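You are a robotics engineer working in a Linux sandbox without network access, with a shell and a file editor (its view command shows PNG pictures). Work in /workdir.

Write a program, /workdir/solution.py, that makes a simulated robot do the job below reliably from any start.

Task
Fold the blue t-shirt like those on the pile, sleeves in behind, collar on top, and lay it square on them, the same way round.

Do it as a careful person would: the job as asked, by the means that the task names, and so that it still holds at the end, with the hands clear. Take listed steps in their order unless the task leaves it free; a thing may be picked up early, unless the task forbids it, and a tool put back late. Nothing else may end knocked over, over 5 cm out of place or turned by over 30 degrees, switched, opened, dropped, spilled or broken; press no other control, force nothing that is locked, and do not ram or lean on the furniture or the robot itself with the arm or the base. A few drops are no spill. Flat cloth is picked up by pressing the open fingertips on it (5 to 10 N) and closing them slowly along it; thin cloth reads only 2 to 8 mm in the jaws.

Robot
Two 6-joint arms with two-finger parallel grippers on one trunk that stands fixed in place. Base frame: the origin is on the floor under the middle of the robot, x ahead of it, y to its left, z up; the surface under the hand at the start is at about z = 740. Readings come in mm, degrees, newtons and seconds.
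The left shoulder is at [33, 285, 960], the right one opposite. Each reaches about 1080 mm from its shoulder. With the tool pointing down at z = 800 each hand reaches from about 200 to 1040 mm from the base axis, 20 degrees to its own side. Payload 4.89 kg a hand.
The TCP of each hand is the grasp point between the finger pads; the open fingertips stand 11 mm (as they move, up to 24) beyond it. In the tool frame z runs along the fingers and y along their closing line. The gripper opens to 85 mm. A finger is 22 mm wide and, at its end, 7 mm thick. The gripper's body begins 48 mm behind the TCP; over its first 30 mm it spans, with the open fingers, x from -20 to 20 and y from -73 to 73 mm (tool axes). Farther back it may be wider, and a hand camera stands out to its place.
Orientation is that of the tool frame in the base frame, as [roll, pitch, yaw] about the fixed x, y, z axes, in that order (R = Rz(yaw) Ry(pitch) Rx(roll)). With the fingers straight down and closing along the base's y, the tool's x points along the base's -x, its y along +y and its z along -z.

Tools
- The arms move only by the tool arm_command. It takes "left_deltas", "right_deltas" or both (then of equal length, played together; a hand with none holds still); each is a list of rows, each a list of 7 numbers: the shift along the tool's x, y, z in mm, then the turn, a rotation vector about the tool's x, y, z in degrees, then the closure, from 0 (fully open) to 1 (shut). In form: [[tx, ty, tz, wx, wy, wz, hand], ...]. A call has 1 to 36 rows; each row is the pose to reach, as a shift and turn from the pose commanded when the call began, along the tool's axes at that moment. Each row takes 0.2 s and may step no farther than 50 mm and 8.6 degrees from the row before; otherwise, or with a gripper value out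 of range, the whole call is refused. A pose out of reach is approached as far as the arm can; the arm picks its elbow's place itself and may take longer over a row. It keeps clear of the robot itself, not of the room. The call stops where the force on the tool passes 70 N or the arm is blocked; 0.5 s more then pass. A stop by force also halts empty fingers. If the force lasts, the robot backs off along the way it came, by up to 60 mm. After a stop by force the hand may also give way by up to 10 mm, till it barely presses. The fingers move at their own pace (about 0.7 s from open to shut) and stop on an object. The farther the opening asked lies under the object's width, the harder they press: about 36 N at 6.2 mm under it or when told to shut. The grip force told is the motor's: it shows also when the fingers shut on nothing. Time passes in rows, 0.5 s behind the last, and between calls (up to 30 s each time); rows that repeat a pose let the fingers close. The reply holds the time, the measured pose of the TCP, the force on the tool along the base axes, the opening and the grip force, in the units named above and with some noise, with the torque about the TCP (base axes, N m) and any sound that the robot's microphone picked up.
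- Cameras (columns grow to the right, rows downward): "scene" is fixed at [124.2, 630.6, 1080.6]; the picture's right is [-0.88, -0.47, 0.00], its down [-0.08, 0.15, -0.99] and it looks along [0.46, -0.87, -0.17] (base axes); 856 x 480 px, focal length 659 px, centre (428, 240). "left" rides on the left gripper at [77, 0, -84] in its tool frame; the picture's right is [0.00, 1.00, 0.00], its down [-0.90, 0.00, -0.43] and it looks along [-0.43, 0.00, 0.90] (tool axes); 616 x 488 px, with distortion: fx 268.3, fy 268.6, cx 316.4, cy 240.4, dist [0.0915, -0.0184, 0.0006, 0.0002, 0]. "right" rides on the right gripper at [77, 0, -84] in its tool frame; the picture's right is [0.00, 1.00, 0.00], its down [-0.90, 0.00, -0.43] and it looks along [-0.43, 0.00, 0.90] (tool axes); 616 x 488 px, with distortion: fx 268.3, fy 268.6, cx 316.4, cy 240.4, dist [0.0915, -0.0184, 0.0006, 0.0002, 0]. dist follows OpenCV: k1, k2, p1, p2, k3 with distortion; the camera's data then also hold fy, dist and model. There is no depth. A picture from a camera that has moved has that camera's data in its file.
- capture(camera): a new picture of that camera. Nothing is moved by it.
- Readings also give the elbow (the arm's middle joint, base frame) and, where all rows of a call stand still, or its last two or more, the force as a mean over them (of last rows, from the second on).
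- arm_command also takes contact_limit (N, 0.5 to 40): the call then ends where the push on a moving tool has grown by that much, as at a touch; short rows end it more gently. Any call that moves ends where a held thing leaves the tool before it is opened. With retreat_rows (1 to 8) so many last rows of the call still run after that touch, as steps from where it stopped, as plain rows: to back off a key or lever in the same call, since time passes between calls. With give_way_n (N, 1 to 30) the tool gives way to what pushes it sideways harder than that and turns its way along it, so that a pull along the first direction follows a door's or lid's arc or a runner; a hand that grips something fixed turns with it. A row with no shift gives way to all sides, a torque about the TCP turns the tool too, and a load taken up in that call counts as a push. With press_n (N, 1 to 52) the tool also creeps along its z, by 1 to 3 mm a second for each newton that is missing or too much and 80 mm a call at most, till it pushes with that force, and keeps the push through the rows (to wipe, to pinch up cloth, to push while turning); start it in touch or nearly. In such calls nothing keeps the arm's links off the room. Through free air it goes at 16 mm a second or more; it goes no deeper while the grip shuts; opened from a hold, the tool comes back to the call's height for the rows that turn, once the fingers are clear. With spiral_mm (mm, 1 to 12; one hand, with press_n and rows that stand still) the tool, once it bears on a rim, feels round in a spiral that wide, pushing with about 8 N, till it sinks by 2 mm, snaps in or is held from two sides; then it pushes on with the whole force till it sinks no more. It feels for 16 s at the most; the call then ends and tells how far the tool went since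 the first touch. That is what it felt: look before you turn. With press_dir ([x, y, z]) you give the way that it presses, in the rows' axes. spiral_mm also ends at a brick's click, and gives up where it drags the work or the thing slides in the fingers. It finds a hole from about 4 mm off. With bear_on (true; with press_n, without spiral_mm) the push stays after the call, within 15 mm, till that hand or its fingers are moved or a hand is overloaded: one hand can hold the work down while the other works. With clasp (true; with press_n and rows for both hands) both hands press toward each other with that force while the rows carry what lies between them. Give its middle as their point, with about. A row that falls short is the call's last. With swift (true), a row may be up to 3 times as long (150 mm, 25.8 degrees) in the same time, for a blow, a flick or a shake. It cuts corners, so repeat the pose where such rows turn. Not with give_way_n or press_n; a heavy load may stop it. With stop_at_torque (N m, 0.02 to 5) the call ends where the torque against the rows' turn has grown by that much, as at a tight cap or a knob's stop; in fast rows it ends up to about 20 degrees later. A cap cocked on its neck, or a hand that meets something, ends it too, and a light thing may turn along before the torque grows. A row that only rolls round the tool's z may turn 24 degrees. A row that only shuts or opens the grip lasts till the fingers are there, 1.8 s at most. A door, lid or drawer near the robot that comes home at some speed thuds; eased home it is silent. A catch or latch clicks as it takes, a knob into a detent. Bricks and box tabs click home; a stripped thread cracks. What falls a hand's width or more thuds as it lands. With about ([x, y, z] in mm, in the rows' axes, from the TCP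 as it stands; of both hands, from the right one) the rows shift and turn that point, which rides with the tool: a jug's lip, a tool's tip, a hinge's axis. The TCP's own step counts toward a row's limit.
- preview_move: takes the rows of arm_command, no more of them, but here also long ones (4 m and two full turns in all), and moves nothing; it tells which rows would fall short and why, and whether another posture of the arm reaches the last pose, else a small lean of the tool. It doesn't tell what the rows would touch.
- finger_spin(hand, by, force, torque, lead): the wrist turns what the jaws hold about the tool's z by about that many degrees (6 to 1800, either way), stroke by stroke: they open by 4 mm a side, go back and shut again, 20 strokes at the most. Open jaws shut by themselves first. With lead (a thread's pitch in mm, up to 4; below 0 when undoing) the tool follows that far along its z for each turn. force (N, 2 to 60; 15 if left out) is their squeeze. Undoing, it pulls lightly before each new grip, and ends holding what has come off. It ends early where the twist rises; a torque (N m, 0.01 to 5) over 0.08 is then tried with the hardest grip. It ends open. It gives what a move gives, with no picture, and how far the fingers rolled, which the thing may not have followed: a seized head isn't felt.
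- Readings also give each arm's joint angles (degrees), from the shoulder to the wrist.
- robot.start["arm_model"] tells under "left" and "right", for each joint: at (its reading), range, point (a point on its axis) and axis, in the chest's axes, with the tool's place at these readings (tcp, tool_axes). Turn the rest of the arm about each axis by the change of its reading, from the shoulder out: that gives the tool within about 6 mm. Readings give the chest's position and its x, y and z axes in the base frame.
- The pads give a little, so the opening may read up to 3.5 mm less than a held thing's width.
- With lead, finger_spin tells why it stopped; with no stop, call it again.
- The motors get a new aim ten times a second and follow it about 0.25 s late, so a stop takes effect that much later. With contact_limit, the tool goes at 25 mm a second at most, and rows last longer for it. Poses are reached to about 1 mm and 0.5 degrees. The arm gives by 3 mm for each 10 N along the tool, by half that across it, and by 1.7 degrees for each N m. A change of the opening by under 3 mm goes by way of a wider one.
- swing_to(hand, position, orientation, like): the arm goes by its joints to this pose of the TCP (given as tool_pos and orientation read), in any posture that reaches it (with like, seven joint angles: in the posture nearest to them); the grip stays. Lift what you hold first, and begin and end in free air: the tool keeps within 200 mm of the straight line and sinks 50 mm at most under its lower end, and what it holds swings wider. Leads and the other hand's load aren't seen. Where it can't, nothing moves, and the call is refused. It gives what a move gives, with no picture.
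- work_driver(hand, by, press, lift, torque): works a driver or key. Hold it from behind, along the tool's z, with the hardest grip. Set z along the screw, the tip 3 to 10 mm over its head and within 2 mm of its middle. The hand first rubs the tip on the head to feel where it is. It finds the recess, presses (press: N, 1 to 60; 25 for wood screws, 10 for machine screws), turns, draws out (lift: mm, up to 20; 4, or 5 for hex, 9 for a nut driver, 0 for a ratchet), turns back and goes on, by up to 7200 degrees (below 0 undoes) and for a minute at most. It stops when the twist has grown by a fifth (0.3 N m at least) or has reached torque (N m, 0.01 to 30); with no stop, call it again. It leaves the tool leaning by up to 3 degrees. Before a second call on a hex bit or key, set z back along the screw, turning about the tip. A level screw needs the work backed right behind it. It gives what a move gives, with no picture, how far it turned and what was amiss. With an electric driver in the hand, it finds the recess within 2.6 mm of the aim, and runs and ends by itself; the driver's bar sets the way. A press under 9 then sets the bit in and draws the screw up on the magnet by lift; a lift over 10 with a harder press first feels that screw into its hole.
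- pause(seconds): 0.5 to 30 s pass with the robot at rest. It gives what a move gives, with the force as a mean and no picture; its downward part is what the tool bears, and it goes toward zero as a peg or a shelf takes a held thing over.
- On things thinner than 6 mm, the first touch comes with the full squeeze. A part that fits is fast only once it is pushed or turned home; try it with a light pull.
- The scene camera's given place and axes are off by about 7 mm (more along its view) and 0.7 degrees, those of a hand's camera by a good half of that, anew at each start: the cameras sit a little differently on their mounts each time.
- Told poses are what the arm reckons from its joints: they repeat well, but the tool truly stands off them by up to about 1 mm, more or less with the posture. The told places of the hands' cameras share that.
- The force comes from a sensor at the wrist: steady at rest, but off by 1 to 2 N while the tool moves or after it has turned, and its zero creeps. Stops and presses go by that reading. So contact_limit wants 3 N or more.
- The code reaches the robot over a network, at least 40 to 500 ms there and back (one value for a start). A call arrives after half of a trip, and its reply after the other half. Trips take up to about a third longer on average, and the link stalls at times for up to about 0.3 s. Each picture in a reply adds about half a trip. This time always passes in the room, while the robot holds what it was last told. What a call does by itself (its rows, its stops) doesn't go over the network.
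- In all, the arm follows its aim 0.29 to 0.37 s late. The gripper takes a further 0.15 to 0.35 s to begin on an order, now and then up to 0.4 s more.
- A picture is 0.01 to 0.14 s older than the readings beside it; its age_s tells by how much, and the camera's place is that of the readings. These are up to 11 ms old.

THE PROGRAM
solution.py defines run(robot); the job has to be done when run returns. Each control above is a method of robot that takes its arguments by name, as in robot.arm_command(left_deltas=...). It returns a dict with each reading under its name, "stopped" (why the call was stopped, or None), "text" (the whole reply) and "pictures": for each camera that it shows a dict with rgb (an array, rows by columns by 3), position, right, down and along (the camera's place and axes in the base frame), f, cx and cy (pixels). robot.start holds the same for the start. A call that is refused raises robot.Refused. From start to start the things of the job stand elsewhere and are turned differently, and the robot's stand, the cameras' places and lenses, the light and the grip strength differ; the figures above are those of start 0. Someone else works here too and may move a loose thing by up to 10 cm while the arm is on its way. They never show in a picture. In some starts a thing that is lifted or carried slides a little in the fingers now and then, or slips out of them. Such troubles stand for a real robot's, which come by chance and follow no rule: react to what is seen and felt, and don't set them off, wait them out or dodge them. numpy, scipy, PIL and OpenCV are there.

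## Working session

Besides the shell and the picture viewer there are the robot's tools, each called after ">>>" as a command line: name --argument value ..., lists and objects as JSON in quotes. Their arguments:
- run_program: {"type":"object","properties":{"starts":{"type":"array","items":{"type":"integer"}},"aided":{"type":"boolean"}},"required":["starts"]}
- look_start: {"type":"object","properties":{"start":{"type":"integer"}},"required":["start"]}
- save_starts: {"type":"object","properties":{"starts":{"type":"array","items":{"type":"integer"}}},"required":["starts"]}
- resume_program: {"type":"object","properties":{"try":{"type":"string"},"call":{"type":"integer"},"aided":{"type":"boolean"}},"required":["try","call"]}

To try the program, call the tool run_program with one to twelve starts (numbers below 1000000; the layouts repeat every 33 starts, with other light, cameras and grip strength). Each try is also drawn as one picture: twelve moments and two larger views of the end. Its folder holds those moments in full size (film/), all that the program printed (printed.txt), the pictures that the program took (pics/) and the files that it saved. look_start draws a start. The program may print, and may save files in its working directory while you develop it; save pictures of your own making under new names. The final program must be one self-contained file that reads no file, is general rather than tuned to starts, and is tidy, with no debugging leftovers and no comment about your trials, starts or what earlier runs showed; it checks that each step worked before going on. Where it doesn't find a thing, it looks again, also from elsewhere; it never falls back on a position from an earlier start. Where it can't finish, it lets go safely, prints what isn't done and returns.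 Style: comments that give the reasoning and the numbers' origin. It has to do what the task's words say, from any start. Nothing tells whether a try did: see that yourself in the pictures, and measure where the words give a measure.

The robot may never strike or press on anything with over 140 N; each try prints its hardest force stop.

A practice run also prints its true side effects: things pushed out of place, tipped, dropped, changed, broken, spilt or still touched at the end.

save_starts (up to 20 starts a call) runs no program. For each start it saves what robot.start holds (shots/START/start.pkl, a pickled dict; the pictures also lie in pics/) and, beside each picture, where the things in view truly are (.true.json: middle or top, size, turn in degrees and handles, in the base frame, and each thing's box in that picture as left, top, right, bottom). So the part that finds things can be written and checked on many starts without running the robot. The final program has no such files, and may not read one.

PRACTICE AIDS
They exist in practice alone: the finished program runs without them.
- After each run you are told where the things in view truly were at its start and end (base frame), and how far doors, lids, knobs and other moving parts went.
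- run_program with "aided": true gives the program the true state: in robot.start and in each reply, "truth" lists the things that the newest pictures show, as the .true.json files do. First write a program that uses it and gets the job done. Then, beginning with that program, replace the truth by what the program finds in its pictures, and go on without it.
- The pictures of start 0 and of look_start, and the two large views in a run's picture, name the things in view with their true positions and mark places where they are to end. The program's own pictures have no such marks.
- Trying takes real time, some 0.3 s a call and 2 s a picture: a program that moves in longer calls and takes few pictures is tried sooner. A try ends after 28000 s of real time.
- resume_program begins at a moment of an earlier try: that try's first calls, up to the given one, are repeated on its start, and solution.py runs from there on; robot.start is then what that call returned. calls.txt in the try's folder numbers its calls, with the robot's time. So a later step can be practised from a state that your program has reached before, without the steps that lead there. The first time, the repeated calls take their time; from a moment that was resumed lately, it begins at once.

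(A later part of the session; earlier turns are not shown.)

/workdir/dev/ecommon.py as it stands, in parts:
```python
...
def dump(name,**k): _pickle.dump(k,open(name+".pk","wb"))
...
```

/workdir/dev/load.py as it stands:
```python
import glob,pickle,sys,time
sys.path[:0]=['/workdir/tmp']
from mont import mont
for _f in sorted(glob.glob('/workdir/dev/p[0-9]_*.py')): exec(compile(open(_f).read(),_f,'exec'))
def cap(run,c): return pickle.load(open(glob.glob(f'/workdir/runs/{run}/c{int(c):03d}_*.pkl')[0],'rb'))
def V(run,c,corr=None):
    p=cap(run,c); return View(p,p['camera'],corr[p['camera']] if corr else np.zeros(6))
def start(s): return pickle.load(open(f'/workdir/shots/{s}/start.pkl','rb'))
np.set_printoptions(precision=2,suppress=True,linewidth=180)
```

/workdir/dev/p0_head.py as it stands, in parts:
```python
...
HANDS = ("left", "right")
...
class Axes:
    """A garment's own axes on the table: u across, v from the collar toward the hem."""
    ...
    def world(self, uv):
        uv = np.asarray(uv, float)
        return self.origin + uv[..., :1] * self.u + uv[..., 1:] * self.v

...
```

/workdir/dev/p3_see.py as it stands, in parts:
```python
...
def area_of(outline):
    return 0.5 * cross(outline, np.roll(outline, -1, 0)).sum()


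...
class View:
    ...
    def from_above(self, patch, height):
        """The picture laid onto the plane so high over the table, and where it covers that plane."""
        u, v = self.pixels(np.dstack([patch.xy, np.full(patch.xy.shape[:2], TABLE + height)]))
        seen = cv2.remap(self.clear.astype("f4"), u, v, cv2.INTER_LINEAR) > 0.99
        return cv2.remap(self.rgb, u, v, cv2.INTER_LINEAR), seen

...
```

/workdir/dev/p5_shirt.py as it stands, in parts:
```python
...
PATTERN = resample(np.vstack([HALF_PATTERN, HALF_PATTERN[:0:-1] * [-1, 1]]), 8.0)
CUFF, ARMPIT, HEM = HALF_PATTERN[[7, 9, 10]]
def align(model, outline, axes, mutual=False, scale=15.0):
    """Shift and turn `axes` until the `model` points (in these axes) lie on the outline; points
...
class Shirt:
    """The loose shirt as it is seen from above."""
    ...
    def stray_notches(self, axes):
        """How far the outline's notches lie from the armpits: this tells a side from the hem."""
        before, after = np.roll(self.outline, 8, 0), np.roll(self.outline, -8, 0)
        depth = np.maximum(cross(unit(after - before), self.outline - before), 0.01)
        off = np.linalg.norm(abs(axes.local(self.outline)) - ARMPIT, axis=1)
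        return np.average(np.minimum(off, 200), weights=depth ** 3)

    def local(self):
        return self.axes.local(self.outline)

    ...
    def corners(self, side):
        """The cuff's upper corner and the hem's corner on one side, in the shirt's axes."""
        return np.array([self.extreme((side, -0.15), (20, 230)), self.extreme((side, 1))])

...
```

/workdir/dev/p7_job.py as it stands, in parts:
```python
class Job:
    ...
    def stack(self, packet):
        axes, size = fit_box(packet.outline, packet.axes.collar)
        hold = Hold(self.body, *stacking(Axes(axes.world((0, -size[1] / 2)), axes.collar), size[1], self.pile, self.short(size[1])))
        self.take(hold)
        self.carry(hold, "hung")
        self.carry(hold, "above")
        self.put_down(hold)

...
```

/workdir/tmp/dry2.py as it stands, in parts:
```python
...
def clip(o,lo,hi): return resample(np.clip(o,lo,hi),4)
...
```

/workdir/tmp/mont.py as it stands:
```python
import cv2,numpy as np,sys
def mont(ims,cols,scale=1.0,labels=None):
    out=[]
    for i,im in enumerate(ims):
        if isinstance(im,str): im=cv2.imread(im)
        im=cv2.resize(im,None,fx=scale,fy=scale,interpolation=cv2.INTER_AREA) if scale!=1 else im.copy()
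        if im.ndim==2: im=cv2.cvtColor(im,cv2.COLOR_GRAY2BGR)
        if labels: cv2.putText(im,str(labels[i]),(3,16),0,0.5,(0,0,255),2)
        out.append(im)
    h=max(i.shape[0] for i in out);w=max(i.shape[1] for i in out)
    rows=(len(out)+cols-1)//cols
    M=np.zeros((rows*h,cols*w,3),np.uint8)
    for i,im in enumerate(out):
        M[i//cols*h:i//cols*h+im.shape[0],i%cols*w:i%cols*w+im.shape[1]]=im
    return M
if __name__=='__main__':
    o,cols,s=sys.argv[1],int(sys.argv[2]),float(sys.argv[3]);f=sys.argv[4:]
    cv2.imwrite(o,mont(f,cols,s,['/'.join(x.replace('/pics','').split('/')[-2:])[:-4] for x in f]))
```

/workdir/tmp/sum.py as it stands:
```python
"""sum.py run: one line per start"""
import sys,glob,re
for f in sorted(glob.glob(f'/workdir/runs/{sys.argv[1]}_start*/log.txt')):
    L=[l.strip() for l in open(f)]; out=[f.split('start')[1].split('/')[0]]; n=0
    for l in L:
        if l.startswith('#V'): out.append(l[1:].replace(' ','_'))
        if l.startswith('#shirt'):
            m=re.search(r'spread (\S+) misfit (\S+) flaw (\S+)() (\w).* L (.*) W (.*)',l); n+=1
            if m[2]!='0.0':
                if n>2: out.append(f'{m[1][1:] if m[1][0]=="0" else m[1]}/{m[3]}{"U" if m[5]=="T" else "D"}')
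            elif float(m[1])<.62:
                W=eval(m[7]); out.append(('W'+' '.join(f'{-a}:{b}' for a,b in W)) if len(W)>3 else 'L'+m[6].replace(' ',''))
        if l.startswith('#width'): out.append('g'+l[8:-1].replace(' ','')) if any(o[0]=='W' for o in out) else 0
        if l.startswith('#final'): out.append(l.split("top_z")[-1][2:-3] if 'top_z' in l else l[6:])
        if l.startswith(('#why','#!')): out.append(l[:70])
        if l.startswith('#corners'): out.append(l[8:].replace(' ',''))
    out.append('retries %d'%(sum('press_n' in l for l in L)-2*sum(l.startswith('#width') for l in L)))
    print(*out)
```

>>> run_program --starts '[198,199,201,202,204,205,206,207,212,216,226,230]' --aided true

```text
start 198: the program ran to its end; ended at 288 s after 142 calls; force stops 0; side effects: none; picture: runs/026_start198/film.png
truly, at the start (base frame, mm): blue t-shirt middle [524.0, -29.0, 766.0], its own corners (two of the hem, then the upper outer ends) [[538.0, -41.0, 741.0], [527.0, 25.0, 741.0], [520.0, 66.0, 745.0], [559.0, -121.0, 741.0]], the middle of its top edge [565.0, 79.0, 741.0], 24% lying open; folded blue t-shirt middle [499.0, 308.0, 792.0], turned -93.0 degrees; touch-up case middle [785.0, -445.0, 755.0], turned -90.0 degrees; shoe brush middle [675.0, -595.0, 757.0], turned 2.0 degrees
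truly, at the end (base frame, mm): blue t-shirt middle [480.0, 306.0, 816.0], its own corners (two of the hem, then the upper outer ends) [[555.0, 372.0, 804.0], [531.0, 239.0, 810.0], [519.0, 343.0, 819.0], [519.0, 278.0, 812.0]], the middle of its top edge [613.0, 296.0, 804.0], 31% lying open; folded blue t-shirt middle [508.0, 303.0, 750.0], turned -95.0 degrees; touch-up case middle [785.0, -445.0, 755.0], turned -90.0 degrees; shoe brush middle [675.0, -595.0, 757.0], turned 2.0 degrees

start 199: the program ran to its end; ended at 263 s after 130 calls; force stops 0; side effects: none; picture: runs/026_start199/film.png
truly, at the start (base frame, mm): blue t-shirt middle [464.0, -84.0, 766.0], its own corners (two of the hem, then the upper outer ends) [[480.0, -95.0, 741.0], [461.0, -31.0, 741.0], [447.0, 9.0, 745.0], [511.0, -171.0, 741.0]], the middle of its top edge [490.0, 28.0, 741.0], 24% lying open; folded blue t-shirt middle [423.0, 244.0, 792.0], turned -101.0 degrees; folded blue t-shirt middle [425.0, 229.0, 771.0], turned -100.0 degrees; folded blue t-shirt middle [431.0, 236.0, 750.0], turned -103.0 degrees; touch-up case middle [685.0, -495.0, 755.0], turned -90.0 degrees; cream jar middle [685.0, -652.0, 758.0], turned -90.0 degrees; shoe brush middle [575.0, -645.0, 757.0], turned 2.0 degrees
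truly, at the end (base frame, mm): blue t-shirt middle [402.0, 242.0, 817.0], its own corners (two of the hem, then the upper outer ends) [[458.0, 268.0, 810.0], [449.0, 156.0, 804.0], [472.0, 218.0, 803.0], [442.0, 212.0, 807.0]], the middle of its top edge [527.0, 207.0, 804.0], 32% lying open; folded blue t-shirt middle [423.0, 244.0, 792.0], turned -101.0 degrees; folded blue t-shirt middle [425.0, 229.0, 771.0], turned -100.0 degrees; folded blue t-shirt middle [431.0, 236.0, 750.0], turned -103.0 degrees; touch-up case middle [685.0, -495.0, 755.0], turned -90.0 degrees; cream jar middle [685.0, -652.0, 758.0], turned -90.0 degrees

start 201: the program ran to its end; ended at 370 s after 187 calls; force stops 0; side effects: none; picture: runs/026_start201/film.png
truly, at the start (base frame, mm): blue t-shirt middle [517.0, 12.0, 766.0], its own corners (two of the hem, then the upper outer ends) [[534.0, 3.0, 741.0], [508.0, 65.0, 741.0], [491.0, 103.0, 745.0], [573.0, -69.0, 741.0]], the middle of its top edge [531.0, 126.0, 741.0], 24% lying open; folded blue t-shirt middle [591.0, 350.0, 792.0], turned -94.0 degrees; folded blue t-shirt middle [594.0, 340.0, 771.0], turned -93.0 degrees; folded blue t-shirt middle [600.0, 344.0, 750.0], turned -96.0 degrees
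truly, at the end (base frame, mm): blue t-shirt middle [573.0, 348.0, 817.0], its own corners (two of the hem, then the upper outer ends) [[631.0, 387.0, 805.0], [624.0, 327.0, 810.0], [629.0, 357.0, 814.0], [603.0, 326.0, 823.0]], the middle of its top edge [704.0, 336.0, 804.0], 31% lying open; folded blue t-shirt middle [591.0, 350.0, 792.0], turned -94.0 degrees; folded blue t-shirt middle [594.0, 340.0, 771.0], turned -93.0 degrees; folded blue t-shirt middle [600.0, 344.0, 750.0], turned -96.0 degrees
Setback: a move fell short (stopped in row 1 (left hand): the held thing left the tool; the commanded pose is now the measured one).

start 202: the program ran to its end; ended at 404 s after 176 calls; force stops 0; side effects: none; picture: runs/026_start202/film.png
truly, at the start (base frame, mm): blue t-shirt middle [478.0, -126.0, 766.0], its own corners (two of the hem, then the upper outer ends) [[496.0, -130.0, 741.0], [456.0, -77.0, 741.0], [430.0, -44.0, 745.0], [552.0, -192.0, 741.0]], the middle of its top edge [465.0, -12.0, 741.0], 24% lying open; folded blue t-shirt middle [462.0, 179.0, 792.0], turned -95.0 degrees; folded blue t-shirt middle [465.0, 169.0, 771.0], turned -93.0 degrees; folded blue t-shirt middle [471.0, 173.0, 750.0], turned -96.0 degrees; touch-up case middle [735.0, -545.0, 755.0], turned -90.0 degrees
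truly, at the end (base frame, mm): blue t-shirt middle [440.0, 180.0, 817.0], its own corners (two of the hem, then the upper outer ends) [[503.0, 232.0, 804.0], [454.0, 90.0, 812.0], [511.0, 189.0, 807.0], [476.0, 159.0, 810.0]], the middle of its top edge [574.0, 160.0, 804.0], 33% lying open; folded blue t-shirt middle [462.0, 179.0, 792.0], turned -95.0 degrees; folded blue t-shirt middle [465.0, 169.0, 771.0], turned -93.0 degrees; folded blue t-shirt middle [471.0, 173.0, 750.0], turned -96.0 degrees; touch-up case middle [735.0, -545.0, 755.0], turned -90.0 degrees

start 204: the program ran to its end; ended at 358 s after 163 calls; force stops 0; side effects: none; picture: runs/026_start204/film.png
truly, at the start (base frame, mm): blue t-shirt middle [557.0, -231.0, 766.0], its own corners (two of the hem, then the upper outer ends) [[575.0, -237.0, 741.0], [541.0, -180.0, 741.0], [518.0, -145.0, 745.0], [625.0, -303.0, 741.0]], the middle of its top edge [555.0, -116.0, 741.0], 24% lying open; folded blue t-shirt middle [512.0, 73.0, 792.0], turned -86.0 degrees; folded blue t-shirt middle [519.0, 70.0, 771.0], turned -85.0 degrees; folded blue t-shirt middle [524.0, 75.0, 750.0], turned -88.0 degrees
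truly, at the end (base frame, mm): blue t-shirt middle [496.0, 71.0, 817.0], its own corners (two of the hem, then the upper outer ends) [[538.0, 157.0, 810.0], [556.0, -6.0, 809.0], [547.0, 89.0, 820.0], [531.0, 65.0, 809.0]], the middle of its top edge [631.0, 73.0, 803.0], 34% lying open; folded blue t-shirt middle [512.0, 73.0, 792.0], turned -86.0 degrees; folded blue t-shirt middle [519.0, 70.0, 771.0], turned -85.0 degrees; folded blue t-shirt middle [524.0, 75.0, 750.0], turned -88.0 degrees

start 205: the program ran to its end; ended at 448 s after 185 calls; force stops 0; side effects: none; picture: runs/026_start205/film.png
truly, at the start (base frame, mm): blue t-shirt middle [666.0, -31.0, 766.0], its own corners (two of the hem, then the upper outer ends) [[682.0, -20.0, 741.0], [616.0, -13.0, 741.0], [574.0, -9.0, 745.0], [765.0, -22.0, 741.0]], the middle of its top edge [574.0, 38.0, 741.0], 24% lying open; folded blue t-shirt middle [508.0, 252.0, 792.0], turned -38.0 degrees; folded blue t-shirt middle [513.0, 255.0, 771.0], turned -37.0 degrees; folded blue t-shirt middle [513.0, 263.0, 750.0], turned -40.0 degrees
truly, at the end (base frame, mm): blue t-shirt middle [497.0, 241.0, 817.0], its own corners (two of the hem, then the upper outer ends) [[487.0, 317.0, 814.0], [583.0, 272.0, 804.0], [503.0, 302.0, 814.0], [527.0, 243.0, 822.0]], the middle of its top edge [579.0, 342.0, 803.0], 30% lying open; folded blue t-shirt middle [508.0, 252.0, 792.0], turned -38.0 degrees; folded blue t-shirt middle [513.0, 255.0, 771.0], turned -37.0 degrees; folded blue t-shirt middle [513.0, 263.0, 750.0], turned -40.0 degrees

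start 206: the program ran to its end; ended at 514 s after 200 calls; force stops 0; side effects: none; picture: runs/026_start206/film.png
truly, at the start (base frame, mm): blue t-shirt middle [501.0, -63.0, 766.0], its own corners (two of the hem, then the upper outer ends) [[518.0, -72.0, 741.0], [494.0, -10.0, 741.0], [478.0, 29.0, 745.0], [555.0, -146.0, 741.0]], the middle of its top edge [519.0, 50.0, 741.0], 24% lying open; folded blue t-shirt middle [567.0, 228.0, 792.0], turned -93.0 degrees; folded blue t-shirt middle [570.0, 219.0, 771.0], turned -92.0 degrees; folded blue t-shirt middle [575.0, 223.0, 750.0], turned -95.0 degrees; touch-up case middle [735.0, -495.0, 755.0], turned -90.0 degrees
truly, at the end (base frame, mm): blue t-shirt middle [556.0, 223.0, 815.0], its own corners (two of the hem, then the upper outer ends) [[627.0, 249.0, 809.0], [618.0, 178.0, 812.0], [610.0, 245.0, 817.0], [600.0, 182.0, 815.0]], the middle of its top edge [683.0, 206.0, 800.0], 31% lying open; folded blue t-shirt middle [566.0, 228.0, 792.0], turned -93.0 degrees; folded blue t-shirt middle [570.0, 219.0, 771.0], turned -92.0 degrees; folded blue t-shirt middle [575.0, 223.0, 750.0], turned -95.0 degrees; touch-up case middle [736.0, -497.0, 755.0], turned -90.0 degrees
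Setback: a move fell short (stopped in row 12 (right hand): the held thing left the tool; the commanded pose is now the measured one).

start 207: the program ran to its end; ended at 396 s after 168 calls; force stops 0; side effects: none; picture: runs/026_start207/film.png
truly, at the start (base frame, mm): blue t-shirt middle [660.0, -90.0, 766.0], its own corners (two of the hem, then the upper outer ends) [[677.0, -97.0, 741.0], [646.0, -39.0, 741.0], [625.0, -2.0, 745.0], [723.0, -166.0, 741.0]], the middle of its top edge [663.0, 24.0, 741.0], 24% lying open; folded blue t-shirt middle [668.0, 249.0, 792.0], turned -95.0 degrees; folded blue t-shirt middle [671.0, 238.0, 771.0], turned -94.0 degrees; folded blue t-shirt middle [677.0, 242.0, 750.0], turned -97.0 degrees; touch-up case middle [885.0, -495.0, 755.0], turned -90.0 degrees
truly, at the end (base frame, mm): blue t-shirt middle [656.0, 252.0, 818.0], its own corners (two of the hem, then the upper outer ends) [[755.0, 312.0, 807.0], [721.0, 204.0, 813.0], [701.0, 292.0, 825.0], [722.0, 236.0, 815.0]], the middle of its top edge [765.0, 237.0, 804.0], 28% lying open; folded blue t-shirt middle [668.0, 249.0, 792.0], turned -95.0 degrees; folded blue t-shirt middle [671.0, 238.0, 771.0], turned -94.0 degrees; folded blue t-shirt middle [677.0, 242.0, 750.0], turned -97.0 degrees; touch-up case middle [885.0, -495.0, 755.0], turned -90.0 degrees

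start 212: the program ran to its end; ended at 260 s after 129 calls; force stops 0; side effects: none; picture: runs/026_start212/film.png
truly, at the start (base frame, mm): blue t-shirt middle [394.0, -306.0, 766.0], its own corners (two of the hem, then the upper outer ends) [[411.0, -313.0, 741.0], [379.0, -255.0, 741.0], [359.0, -218.0, 745.0], [457.0, -382.0, 741.0]], the middle of its top edge [397.0, -191.0, 741.0], 24% lying open; folded blue t-shirt middle [411.0, 0.0, 792.0], turned -97.0 degrees; folded blue t-shirt middle [413.0, -13.0, 771.0], turned -96.0 degrees; folded blue t-shirt middle [419.0, -9.0, 750.0], turned -99.0 degrees; touch-up case middle [635.0, -745.0, 755.0], turned -90.0 degrees
truly, at the end (base frame, mm): blue t-shirt middle [393.0, 4.0, 818.0], its own corners (two of the hem, then the upper outer ends) [[463.0, 63.0, 807.0], [440.0, -47.0, 814.0], [447.0, 17.0, 809.0], [419.0, -23.0, 826.0]], the middle of its top edge [527.0, -19.0, 803.0], 32% lying open; folded blue t-shirt middle [411.0, 0.0, 792.0], turned -97.0 degrees; folded blue t-shirt middle [413.0, -13.0, 771.0], turned -96.0 degrees; folded blue t-shirt middle [419.0, -9.0, 750.0], turned -99.0 degrees; touch-up case middle [635.0, -745.0, 755.0], turned -90.0 degrees

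start 216: the program ran to its end; ended at 241 s after 125 calls; force stops 0; side effects: none; picture: runs/026_start216/film.png
truly, at the start (base frame, mm): blue t-shirt middle [567.0, -41.0, 766.0], its own corners (two of the hem, then the upper outer ends) [[582.0, -53.0, 741.0], [570.0, 13.0, 741.0], [561.0, 54.0, 745.0], [604.0, -132.0, 741.0]], the middle of its top edge [606.0, 67.0, 741.0], 24% lying open; folded blue t-shirt middle [599.0, 292.0, 792.0], turned -86.0 degrees; folded blue t-shirt middle [605.0, 290.0, 771.0], turned -85.0 degrees; folded blue t-shirt middle [610.0, 294.0, 750.0], turned -88.0 degrees; touch-up case middle [785.0, -445.0, 755.0], turned -90.0 degrees
truly, at the end (base frame, mm): blue t-shirt middle [581.0, 293.0, 816.0], its own corners (two of the hem, then the upper outer ends) [[658.0, 379.0, 806.0], [660.0, 249.0, 817.0], [629.0, 317.0, 821.0], [602.0, 281.0, 807.0]], the middle of its top edge [707.0, 298.0, 804.0], 30% lying open; folded blue t-shirt middle [599.0, 292.0, 792.0], turned -86.0 degrees; folded blue t-shirt middle [605.0, 290.0, 771.0], turned -85.0 degrees; folded blue t-shirt middle [610.0, 294.0, 750.0], turned -88.0 degrees; touch-up case middle [785.0, -445.0, 755.0], turned -90.0 degrees

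start 226: the program ran to its end; ended at 589 s after 281 calls; force stops 0; side effects: none; picture: runs/026_start226/film.png
truly, at the start (base frame, mm): blue t-shirt middle [522.0, -182.0, 766.0], its own corners (two of the hem, then the upper outer ends) [[537.0, -193.0, 741.0], [520.0, -129.0, 741.0], [508.0, -88.0, 745.0], [565.0, -271.0, 741.0]], the middle of its top edge [552.0, -72.0, 741.0], 24% lying open; folded blue t-shirt middle [449.0, 132.0, 792.0], turned -92.0 degrees; folded blue t-shirt middle [453.0, 124.0, 771.0], turned -91.0 degrees; touch-up case middle [735.0, -595.0, 755.0], turned -90.0 degrees; folded blue t-shirt middle [458.0, 128.0, 750.0], turned -94.0 degrees; shoe brush middle [625.0, -745.0, 757.0], turned 2.0 degrees; cream jar middle [735.0, -752.0, 758.0], turned -90.0 degrees; sole rubber middle [595.0, -820.0, 756.0], turned -94.0 degrees; wax crayon middle [659.0, -827.0, 766.0], turned -90.0 degrees
truly, at the end (base frame, mm): blue t-shirt middle [431.0, 129.0, 817.0], its own corners (two of the hem, then the upper outer ends) [[513.0, 169.0, 807.0], [484.0, 100.0, 815.0], [495.0, 141.0, 818.0], [453.0, 101.0, 819.0]], the middle of its top edge [557.0, 120.0, 804.0], 30% lying open; folded blue t-shirt middle [449.0, 132.0, 792.0], turned -92.0 degrees; folded blue t-shirt middle [453.0, 124.0, 771.0], turned -91.0 degrees; folded blue t-shirt middle [458.0, 128.0, 750.0], turned -94.0 degrees; touch-up case middle [736.0, -606.0, 755.0], turned -89.0 degrees; shoe brush middle [625.0, -745.0, 757.0], turned 2.0 degrees; cream jar middle [735.0, -752.0, 758.0], turned -90.0 degrees; sole rubber middle [595.0, -820.0, 756.0], turned -94.0 degrees; wax crayon middle [659.0, -827.0, 766.0], turned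 -90.0 degrees
Setback: a side did not fold in straight.

start 230: the program ran to its end; ended at 366 s after 158 calls; force stops 0; side effects: none; picture: runs/026_start230/film.png
truly, at the start (base frame, mm): blue t-shirt middle [621.0, -78.0, 766.0], its own corners (two of the hem, then the upper outer ends) [[639.0, -82.0, 741.0], [599.0, -29.0, 741.0], [573.0, 4.0, 745.0], [695.0, -143.0, 741.0]], the middle of its top edge [607.0, 36.0, 741.0], 24% lying open; folded blue t-shirt middle [618.0, 242.0, 792.0], turned -99.0 degrees; folded blue t-shirt middle [620.0, 228.0, 771.0], turned -98.0 degrees; folded blue t-shirt middle [626.0, 233.0, 750.0], turned -101.0 degrees; touch-up case middle [835.0, -495.0, 755.0], turned -90.0 degrees
truly, at the end (base frame, mm): blue t-shirt middle [699.0, -194.0, 745.0], its own corners (two of the hem, then the upper outer ends) [[956.0, -117.0, 748.0], [696.0, 12.0, 742.0], [477.0, -252.0, 749.0], [640.0, -86.0, 756.0]], the middle of its top edge [592.0, -345.0, 748.0], 62% lying open; folded blue t-shirt middle [618.0, 242.0, 792.0], turned -99.0 degrees; folded blue t-shirt middle [620.0, 228.0, 771.0], turned -98.0 degrees; folded blue t-shirt middle [626.0, 233.0, 750.0], turned -101.0 degrees; touch-up case middle [835.0, -495.0, 755.0], turned -90.0 degrees
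Setback: a side did not fold in straight.
Setback: a move fell short (out of reach).
```

```bash
cd /workdir/tmp; python sum.py 026 | cut -c1-330; cut -c1-130 dry1.txt | tail -n +13; rm -f a.png; python seq.py a.png 230 8 -4,-2,-1,f 026_start{198,199,201,202,204,205,206,207,212,216,226}
```

```text
198 V_14_14 .947/27D .987/14D W94:91 95:93 92:97 89:91 84:82 g3.9,2.3 L[219,222,218] g6.8,7.3  840 [[68,-55],[-66,-37],[38,-21],[-27,-24]][-5,-117] retries 0
199 V_14_14 1.001/14D W94:93 97:93 98:91 94:89 83:74 g1.9,6.7 L[224,227,219] g8.1,5.5  839 [[31,-32],[-81,-44],[-16,-55],[-27,-27]][-16,-111] retries 0
201 V_14_14 #! a move fell short (stopped in row 1 (left hand): the held thing lef .136/347D .435/203D .651/158U .761/144U .992/14D W94:94 97:90 94:89 91:82 90:77 g7.3,5.6 L[223,223,221] g6.6,8.4  842 [[42,-39],[-18,-36],[12,-39],[-20,-15]][-4,-115] retries 0
202 V_24_14 .735/88D .689/186D .921/55U .971/24D W91:95 93:98 89:99 83:98 82:95 g7.6,6.1 L[215,218,224] g6.5,8.4  841 [[56,-40],[-89,-1],[14,-51],[-18,-18]][-11,-116] retries 1
204 V_24_10 .913/44D .904/54U .998/13D W93:108 93:106 95:103 97:92 91:78 g3.8,6.4 L[220,223,221] g8.0,7.0  839 [[82,-33],[-82,-39],[13,-37],[-9,-19]][-9,-120] retries 0
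205 V_14_14 .730/75D .586/219D .755/113D .994/19D W92:95 94:93 92:89 92:80 87:63 g8.1,2.3 L[214,213,216] g7.5,8.1  839 [[59,-40],[-45,-63],[37,-38],[-18,-6]][1,-116] retries 0
206 V_24_14 .728/89D .758/175D #! a move fell short (stopped in row 12 (right hand): the held thing l .637/181D .701/131D .941/22D 1.000/11D W90:91 88:94 86:94 83:94 81:88 g3.3,3.9 L[221,222,221] g8.1,6.9  834 [[26,-60],[-45,-55],[21,-43],[-42,-37]][-14,-118] retries 0
207 V_24_14 .742/108D .718/121D .924/63D .989/21D W97:82 94:83 90:80 87:77 77:63 g6.8,6.0 L[209,212,214] g7.2,7.9  842 [[72,-84],[-38,-59],[48,-32],[-6,-58]][-1,-100] retries 0
212 V_24_10 .985/12D W94:95 98:98 100:94 100:82 96:65 g2.9,2.9 L[220,225,222] g8.4,8.4  842 [[70,-47],[-42,-37],[23,-36],[-20,-14]][-3,-120] retries 0
216 V_14_10 .970/13D W94:94 95:96 94:97 91:93 79:90 g2.3,3.3 L[216,217,216] g7.6,7.6  839 [[82,-68],[-48,-60],[22,-34],[-12,-4]][-3,-110] retries 0
226 V_24_10 .922/36D .987/17U .999/13D #! a side did not fold in straight .786/138D .082/342D .289/220D .424/176D .489/224D .786/109D .973/21D W99:96 99:102 95:97 91:87 83:69 g3.1,3.1 L[218,220,218] g7.5,7.1  840 [[41,-65],[-29,-38],[12,-48],[-29,-7]][-7,-110] retries 0
230 V_24_14 .923/37D .912/52D 1.012/10D #! a side did not fold in straight .728/142D .507/240D .481/191D .619/219D #! a move fell short (out of reach) retries 1
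11 7s [600, -275] 250.0 cpu 2.6 2.1 2.8 1.6 1.2 14.1 8.6 t=150.2
10 30s [765, -279] 250.0 cpu 17.4 16.6 32.5 22.9 1.9 41.3 17.2 t=156.2
12 8s [630, -346] 260.0 cpu 4.1 2.4 2.6 1.2 1.2 10.8 10.4 t=147.6
13 10s [539, -325] 240.0 cpu 2.6 3.7 4.8 7.8 1.1 10.7 6.9 t=148.2
14 11s [626, -403] 250.0 cpu 3.8 7.1 12.3 9.0 1.2 9.4 10.1 t=150.0
16 8s [353, -126] 190.0 cpu 2.7 3.1 4.4 4.1 1.8 2.9 5.0 t=146.2
17 14s [572, -400] 240.0 cpu 3.8 11.2 7.2 15.9 1.1 5.1 6.1 t=148.0
Setback: the cloth is out of reach.
15 37s [567, 82] 170.0 cpu 14.3 11.4 2376.3 2376.3 t=36.8
    #why 17 None free [('right', 'spin', 1)] gap 202 [[639, -54, 1121, -70, 0, 0], [848, -246, 1056, 178, 49, 34]]
    #why 20 hung free [('right', 'spin', 1)] gap 133 [[614, -241, 1242, -37, 29, -22], [919, -295, 1149, 211, 60, 64]]
18 10s [618, 141] 100.0 cpu 4.6 1.0 6.3 1.1 1.2 19.3 8.6 t=140.6
20 13s [304, -126] 190.0 cpu 4.7 2.3 3.8 2.5 2.3 3.3 5.6 t=141.6
19 13s [293, -151] 180.0 cpu 5.4 3.6 5.3 10.5 1.9 4.3 5.0 t=144.0
21 17s [397, -270] 200.0 cpu 7.5 10.0 9.3 20.3 1.1 4.1 4.6 t=150.6
23 17s [756, -388] 290.0 cpu 7.3 6.5 2.6 3.5 1.0 19.9 36.7 t=139.8
22 44s [583, 459] 120.0 cpu 17.2 23.2 8.7 8.7 1.2 21.8 6.3 52.4 t=173.4
24 15s [317, -328] 200.0 cpu 5.2 9.0 8.4 17.1 5.5 3.0 4.7 t=149.8
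26 8s [299, -153] 190.0 cpu 3.1 5.2 3.5 3.3 3.1 4.4 5.2 t=143.8
25 17s [293, -223] 190.0 cpu 7.4 4.9 4.8 11.1 1.5 4.7 5.3 t=144.0
27 35s [594, -274] 250.0 cpu 3.1 3.5 3.4 1.2 1.1 12.7 8.7 t=148.0
28 65s [571, -362] 240.0 cpu 3.4 6.3 5.0 7.8 1.2 9.4 7.0 t=149.8
30 18s [585, -442] 250.0 cpu 4.2 5.3 4.1 5.8 1.2 7.5 11.1 t=148.4
Setback: the cloth is out of reach.
Setback: the cloth is out of reach.
31 54s [854, -344] 280.0 cpu 25.5 14.5 27.6 1098.2 1098.0 t=65.6
29 150s [774, 453] 100.0 cpu 46.3 47.7 21.2 14.4 1.9 27.1 41.5 93.9 t=182.8
32 52s [657, 77] 100.0 cpu 14.7 0.9 9.8 1.2 3.0 25.9 9.4 t=142.6
```

View /workdir/tmp/a.png

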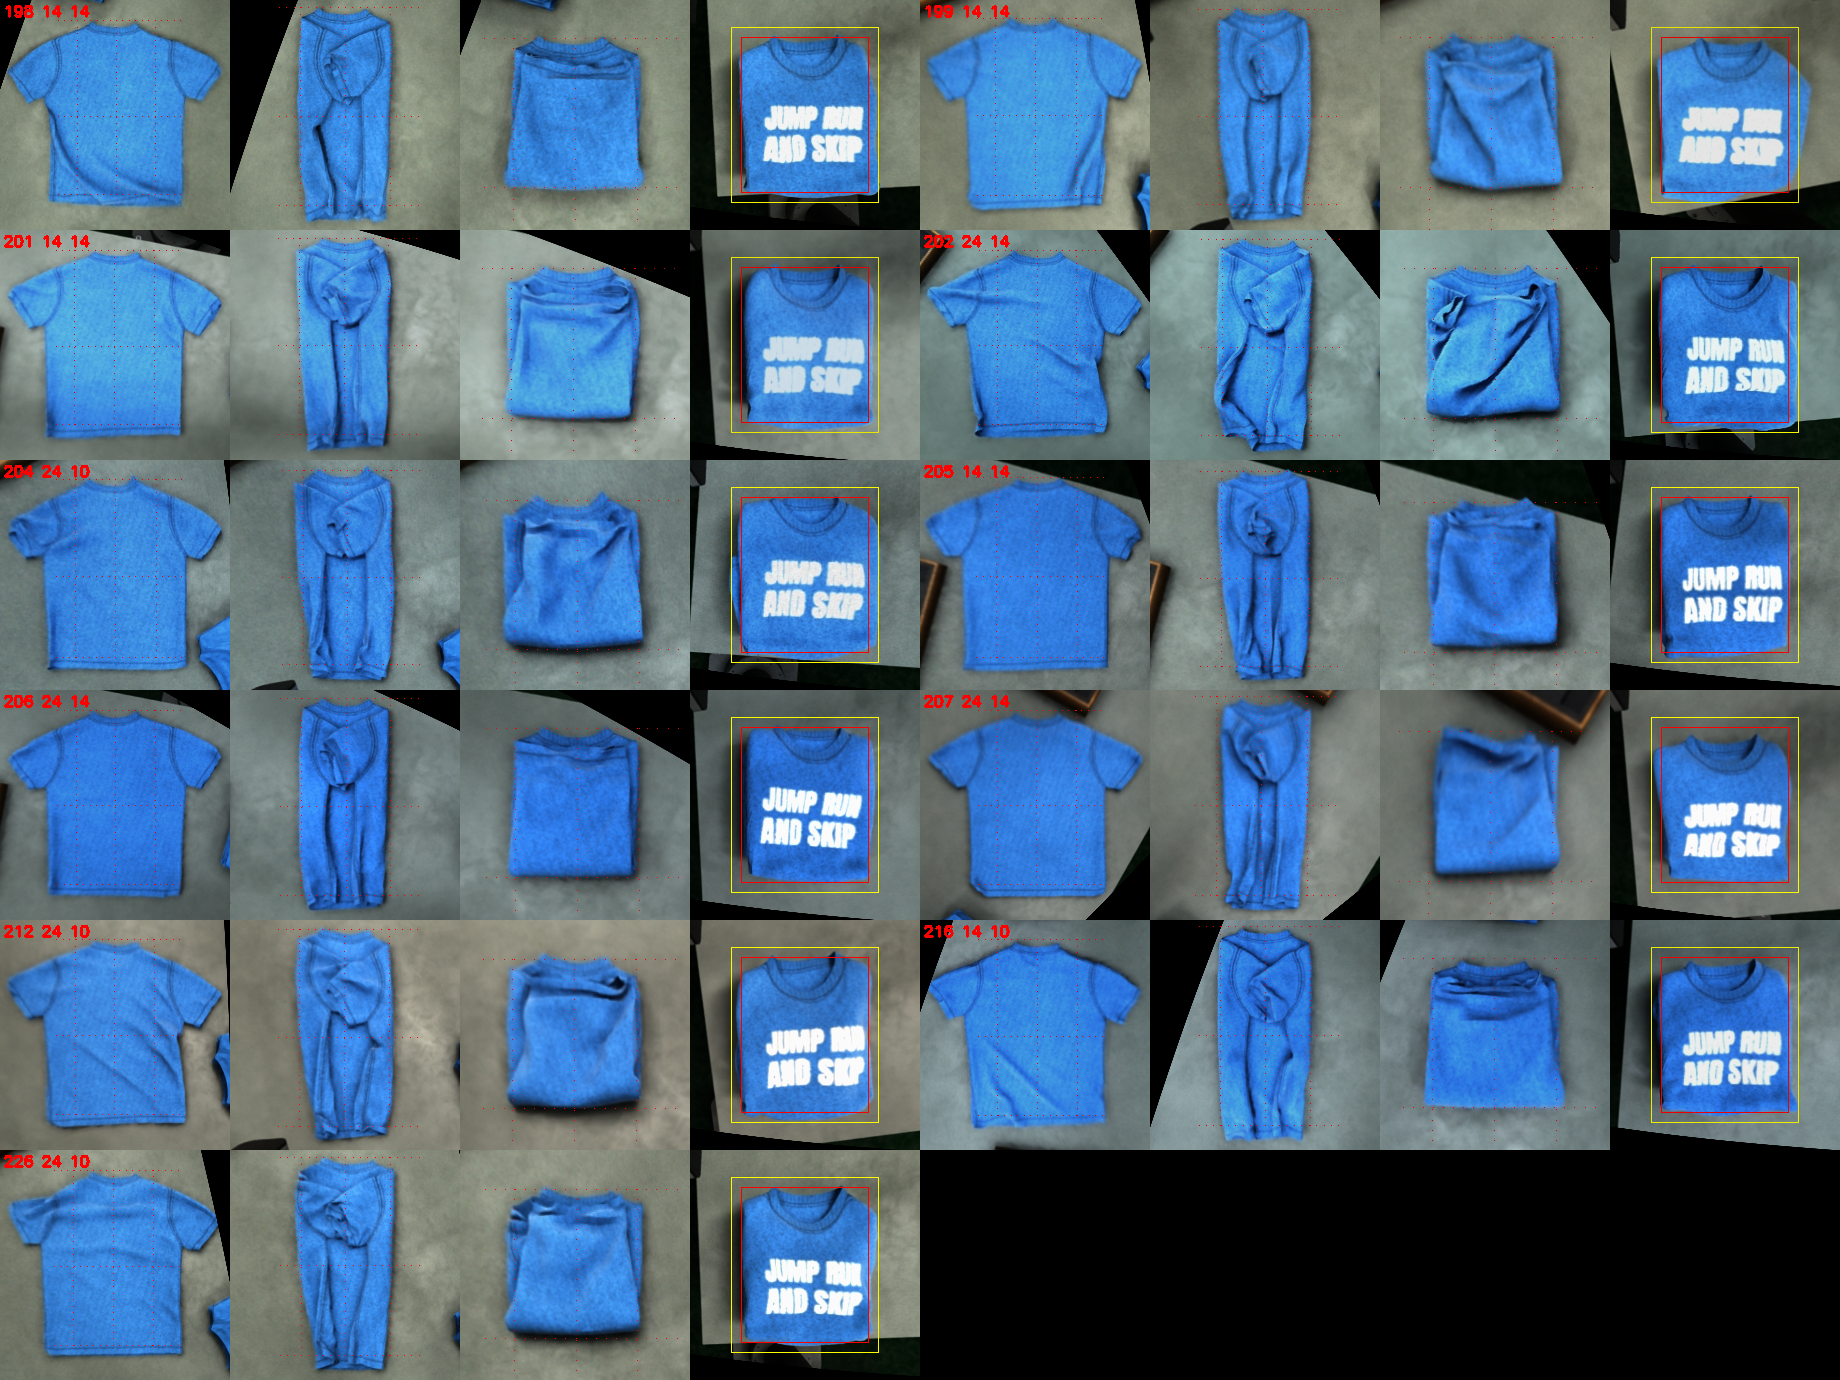

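```bash
cd /workdir/tmp; cat > seq2.py <<'E'
"""seq2.py px cols run_startN:a:b ...: looks in base axes with the following pinches (red left, green right) and where they were laid"""
exec(open('/workdir/dev/load.py').read())
px,cols=int(sys.argv[1]),int(sys.argv[2]); ims=[];L=[]
for arg in sys.argv[3:]:
    r,a,b=arg.split(':'); d=f'/workdir/runs/{r}/'; corr=pickle.load(open(d+'corr.pk','rb')); S=sorted(glob.glob(d+'s[0-9]*.pk')); H=sorted(glob.glob(d+'h[0-9]*.pk')); num=lambda f:int(f.split('/')[-1][1:4])
    for k,f in list(enumerate(S))[int(a):int(b)]:
        s=pickle.load(open(f,'rb')); c=(s['outline'].min(0)+s['outline'].max(0))/2; half=310; t=np.linspace(half,-half,px)
        class q: xy=np.stack(np.meshgrid(t,t,indexing='ij'),-1)+c
        P=lambda p:tuple(np.rint((half-(np.array(p)[:2]-c))[::-1]/2/half*(px-1)).astype(int).tolist())
        im=V(r,num(f)-1,corr).from_above(q,6)[0]; g=np.percentile(im[...,2],90); im=(np.clip(im/g,0,1.05)**2*228).astype('u1'); A=Axes(s['origin'],s['collar'])
        for p in A.world(PATTERN[::3]): cv2.circle(im,P(p),0,(255,255,0))
        h=[x for x in H if num(f)<=num(x)<(num(S[k+1]) if k+1<len(S) else 999)]
        if h:
            h=pickle.load(open(h[0],'rb'))
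            for n,p,e,col in zip(HANDS,h['pts'][0][1],h['pts'][1][1],((255,0,0),(0,255,0))):
                x=h['shifts'][n]; cv2.line(im,P(p[:3]+x),P(p[:3]-x),col,1); cv2.circle(im,P(p[:3]+x),2,col,-1); cv2.circle(im,P(np.clip(e[:2],c-half+8,c+half-8)),4,col,1)
        ims.append(im[...,::-1].copy()); L.append(f'{r[9:]}.{k}')
cv2.imwrite('/workdir/tmp/a.png',mont(ims,cols,1,L))
E
rm -f a.png; python seq2.py 230 8 026_start202:1:5 026_start205:1:5 026_start206:1:5 026_start207:1:5 026_start204:1:3 026_start199:1:3 026_start212:1:3 026_start216:1:3 026_start226:4:8 026_start230:4:8
```

```text
(no output)
```

View /workdir/tmp/a.png

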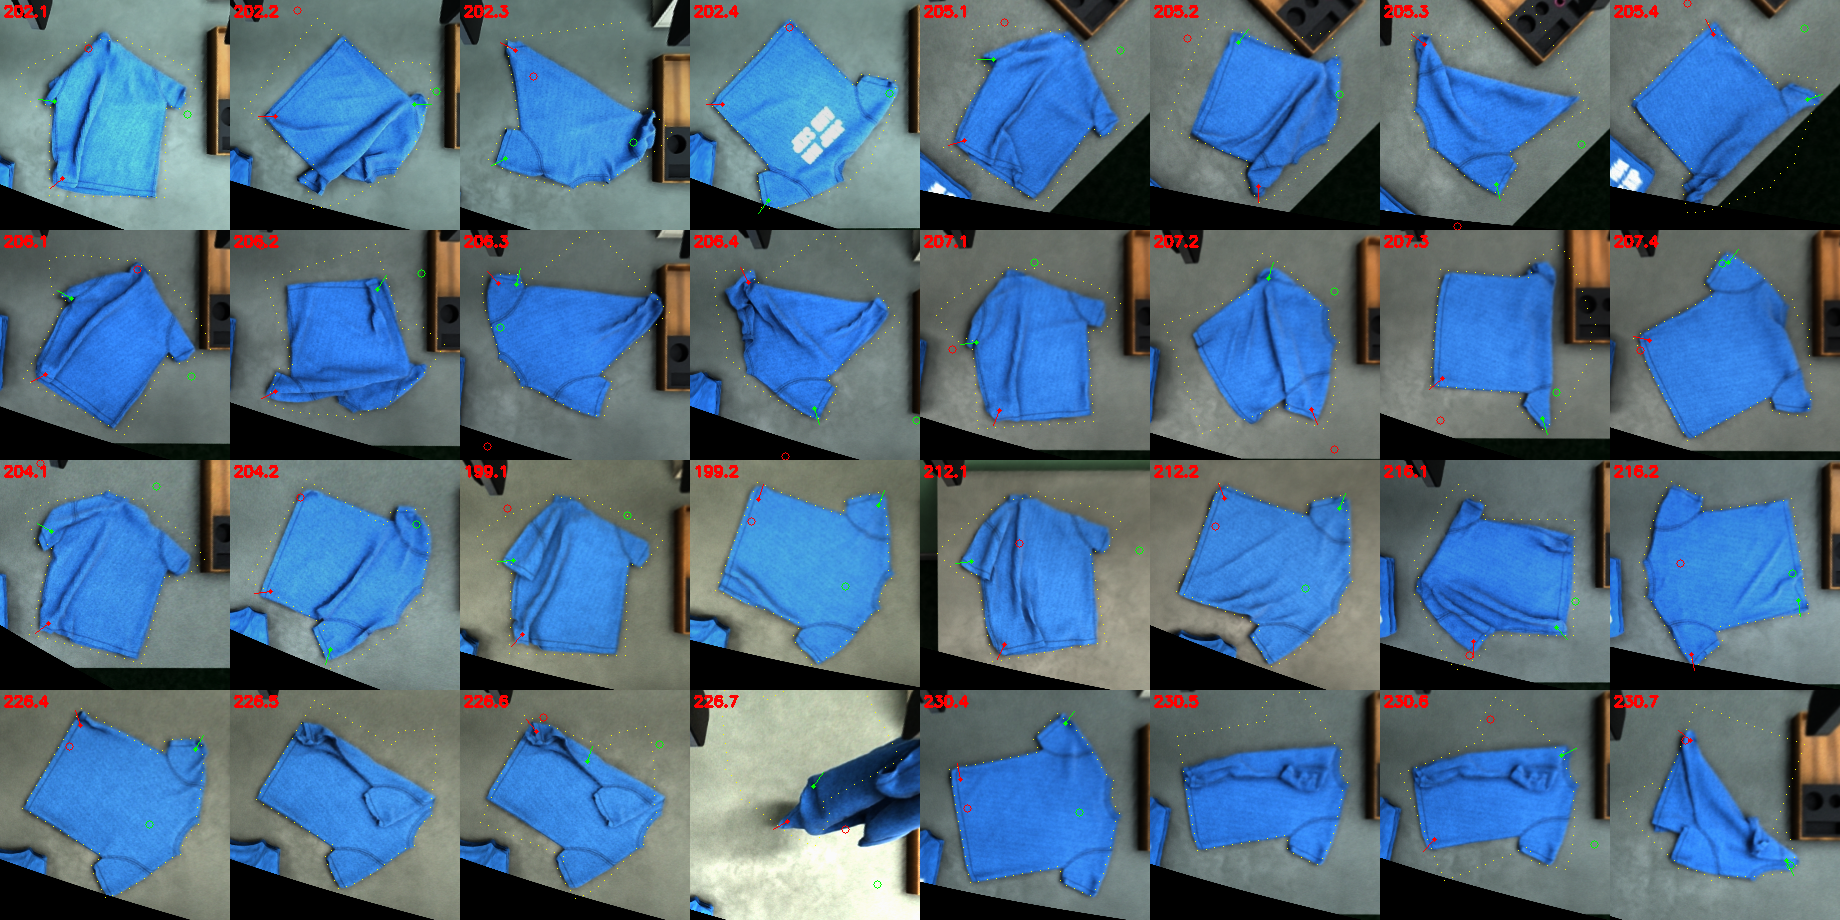

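```bash
cd /workdir/tmp; cat > mkset.py <<'E'
exec(open('/workdir/dev/load.py').read())
import re
D=[]
for d in sorted(glob.glob('/workdir/runs/0[2-9][0-9]_start*')):
    if int(d.split('/')[-1][:3])<23: continue
    try: L=open(d+'/log.txt').read()
    except: continue
    for m in re.finditer(r'#shirt (\d+) .* misfit (\S+) .*(True|False)',L):
        if m[2]=='0.0': continue
        n=int(m[1]); s=pickle.load(open(d+'/s%03d.pk'%n,'rb')); t=[t for c in(n,n-1) for t in cap(d.split('/')[-1],c)['truth'] or [] if t['name']=='blue t-shirt']
        if t: D.append((d.split('/')[-1],n,s['outline'],m[3]=='True',np.array(t[0]['own_corners'])[:,:2]))
pickle.dump(D,open('set.pkl','wb')); print(len(D))
E
python mkset.py; cat > t.py <<'E'
exec(open('/workdir/dev/load.py').read())
D=pickle.load(open('set.pkl','rb')); R=[]
for r,n,o,up,T in D:
    sh=Shirt(o,up)
    if sh.spread<.4: continue
    near=cKDTree(o).query(T)[0]
    pairs=[(2,0),(3,1)]
    err=lambda c:min(np.linalg.norm(c-T[list(p)],axis=1).max() for p in pairs)
    avail=min(near[list(p)].max() for p in pairs)
    g=[(np.linalg.norm(abs(sh.corners(s))-[CUFF,HEM],axis=1),err(sh.axes.world(sh.corners(s)))) for s in(1,-1)]
    H=[]
    for s in(1,-1):
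        M=PATTERN[(PATTERN[:,0]*s>90)]
        fits=[align(M,o[::2],Axes(Axes(o.mean(0),a).world(-PATTERN.mean(0)-[s*25,0]),a),scale=10.) for a in range(0,360,20)]
        for A,m in fits:
            x=Shirt(o,up,A); c=x.corners(s); l=A.local(o); out=np.mean([min(max(-cv2.pointPolygonTest(PATTERN.astype('f4'),tuple(map(float,p)),True),0),60) for p in l[::4]])
            H.append((m,out,*np.linalg.norm(abs(c)-[CUFF,HEM],axis=1),x.stray_notches(A),err(A.world(c)),s))
    R.append((r,n,sh.spread,sh.misfit,avail,g,np.array(H)))
pickle.dump(R,open('res.pkl','wb'))
E
time python t.py; cat > t2.py <<'E'
import pickle,numpy as np
R=[r for r in pickle.load(open('res.pkl','rb')) if r[2]<.9]
A=[r for r in R if r[4]<22]; print(len(R),len(A))
print('global',sum(min(r[5],key=lambda g:g[0].sum())[1]<55 for r in A))
for w in [(1,0,0,0,0),(1,.3,0,0,0),(1,1,0,0,0),(1,.3,.05,.05,0),(1,.3,.1,.1,0),(1,.3,.1,.1,.03),(1,0,.1,.1,.03),(1,.3,.05,.05,.06),(1,0,.2,.2,.05)]:
    b=lambda r:r[6][(r[6][:,:5]@w).argmin()]
    print(w,sum(b(r)[5]<55 for r in A),'good',np.percentile([b(r)[:5]@w for r in R if b(r)[5]<55],[50,90,100]).round(1),'bad',np.percentile([b(r)[:5]@w for r in R if b(r)[5]>=55],[0,10,50]).round(1))
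print('oracle',sum(r[6][:,5].min()<55 for r in A))
E
python t2.py
```

```text
197
79 74
global 0
real	0m59.105s
user	0m59.254s
sys	0m0.032s
Traceback (most recent call last):
  File "/workdir/tmp/t2.py", line 7, in <module>
    print(w,sum(b(r)[5]<55 for r in A),'good',np.percentile([b(r)[:5]@w for r in R if b(r)[5]<55],[50,90,100]).round(1),'bad',np.percentile([b(r)[:5]@w for r in R if b(r)[5]>=55],[0,10,50]).round(1))
                                              ~~~~~~~~~~~~~^^^^^^^^^^^^^^^^^^^^^^^^^^^^^^^^^^^^^^^^^^^^^^^^^^^
IndexError: index -1 is out of bounds for axis 0 with size 0
```

```bash
cd /workdir/tmp; python - <<'E'
exec(open('/workdir/dev/load.py').read())
D=pickle.load(open('set.pkl','rb')); k=0
for r,n,o,up,T in D[::-1]:
    if area_of(o)/area_of(PATTERN)>.98:
        print(up,Shirt(o,up).axes.local(T).round().tolist()); k+=1
        if k>3: break
E
```

```text
False [[-155.0, 426.0], [150.0, 421.0], [244.0, 99.0], [-245.0, 103.0]]
False [[-158.0, 433.0], [142.0, 425.0], [234.0, 101.0], [-242.0, 104.0]]
True [[143.0, 436.0], [-139.0, 420.0], [-248.0, 109.0], [239.0, 99.0]]
False [[-151.0, 423.0], [140.0, 428.0], [240.0, 100.0], [-240.0, 118.0]]
```

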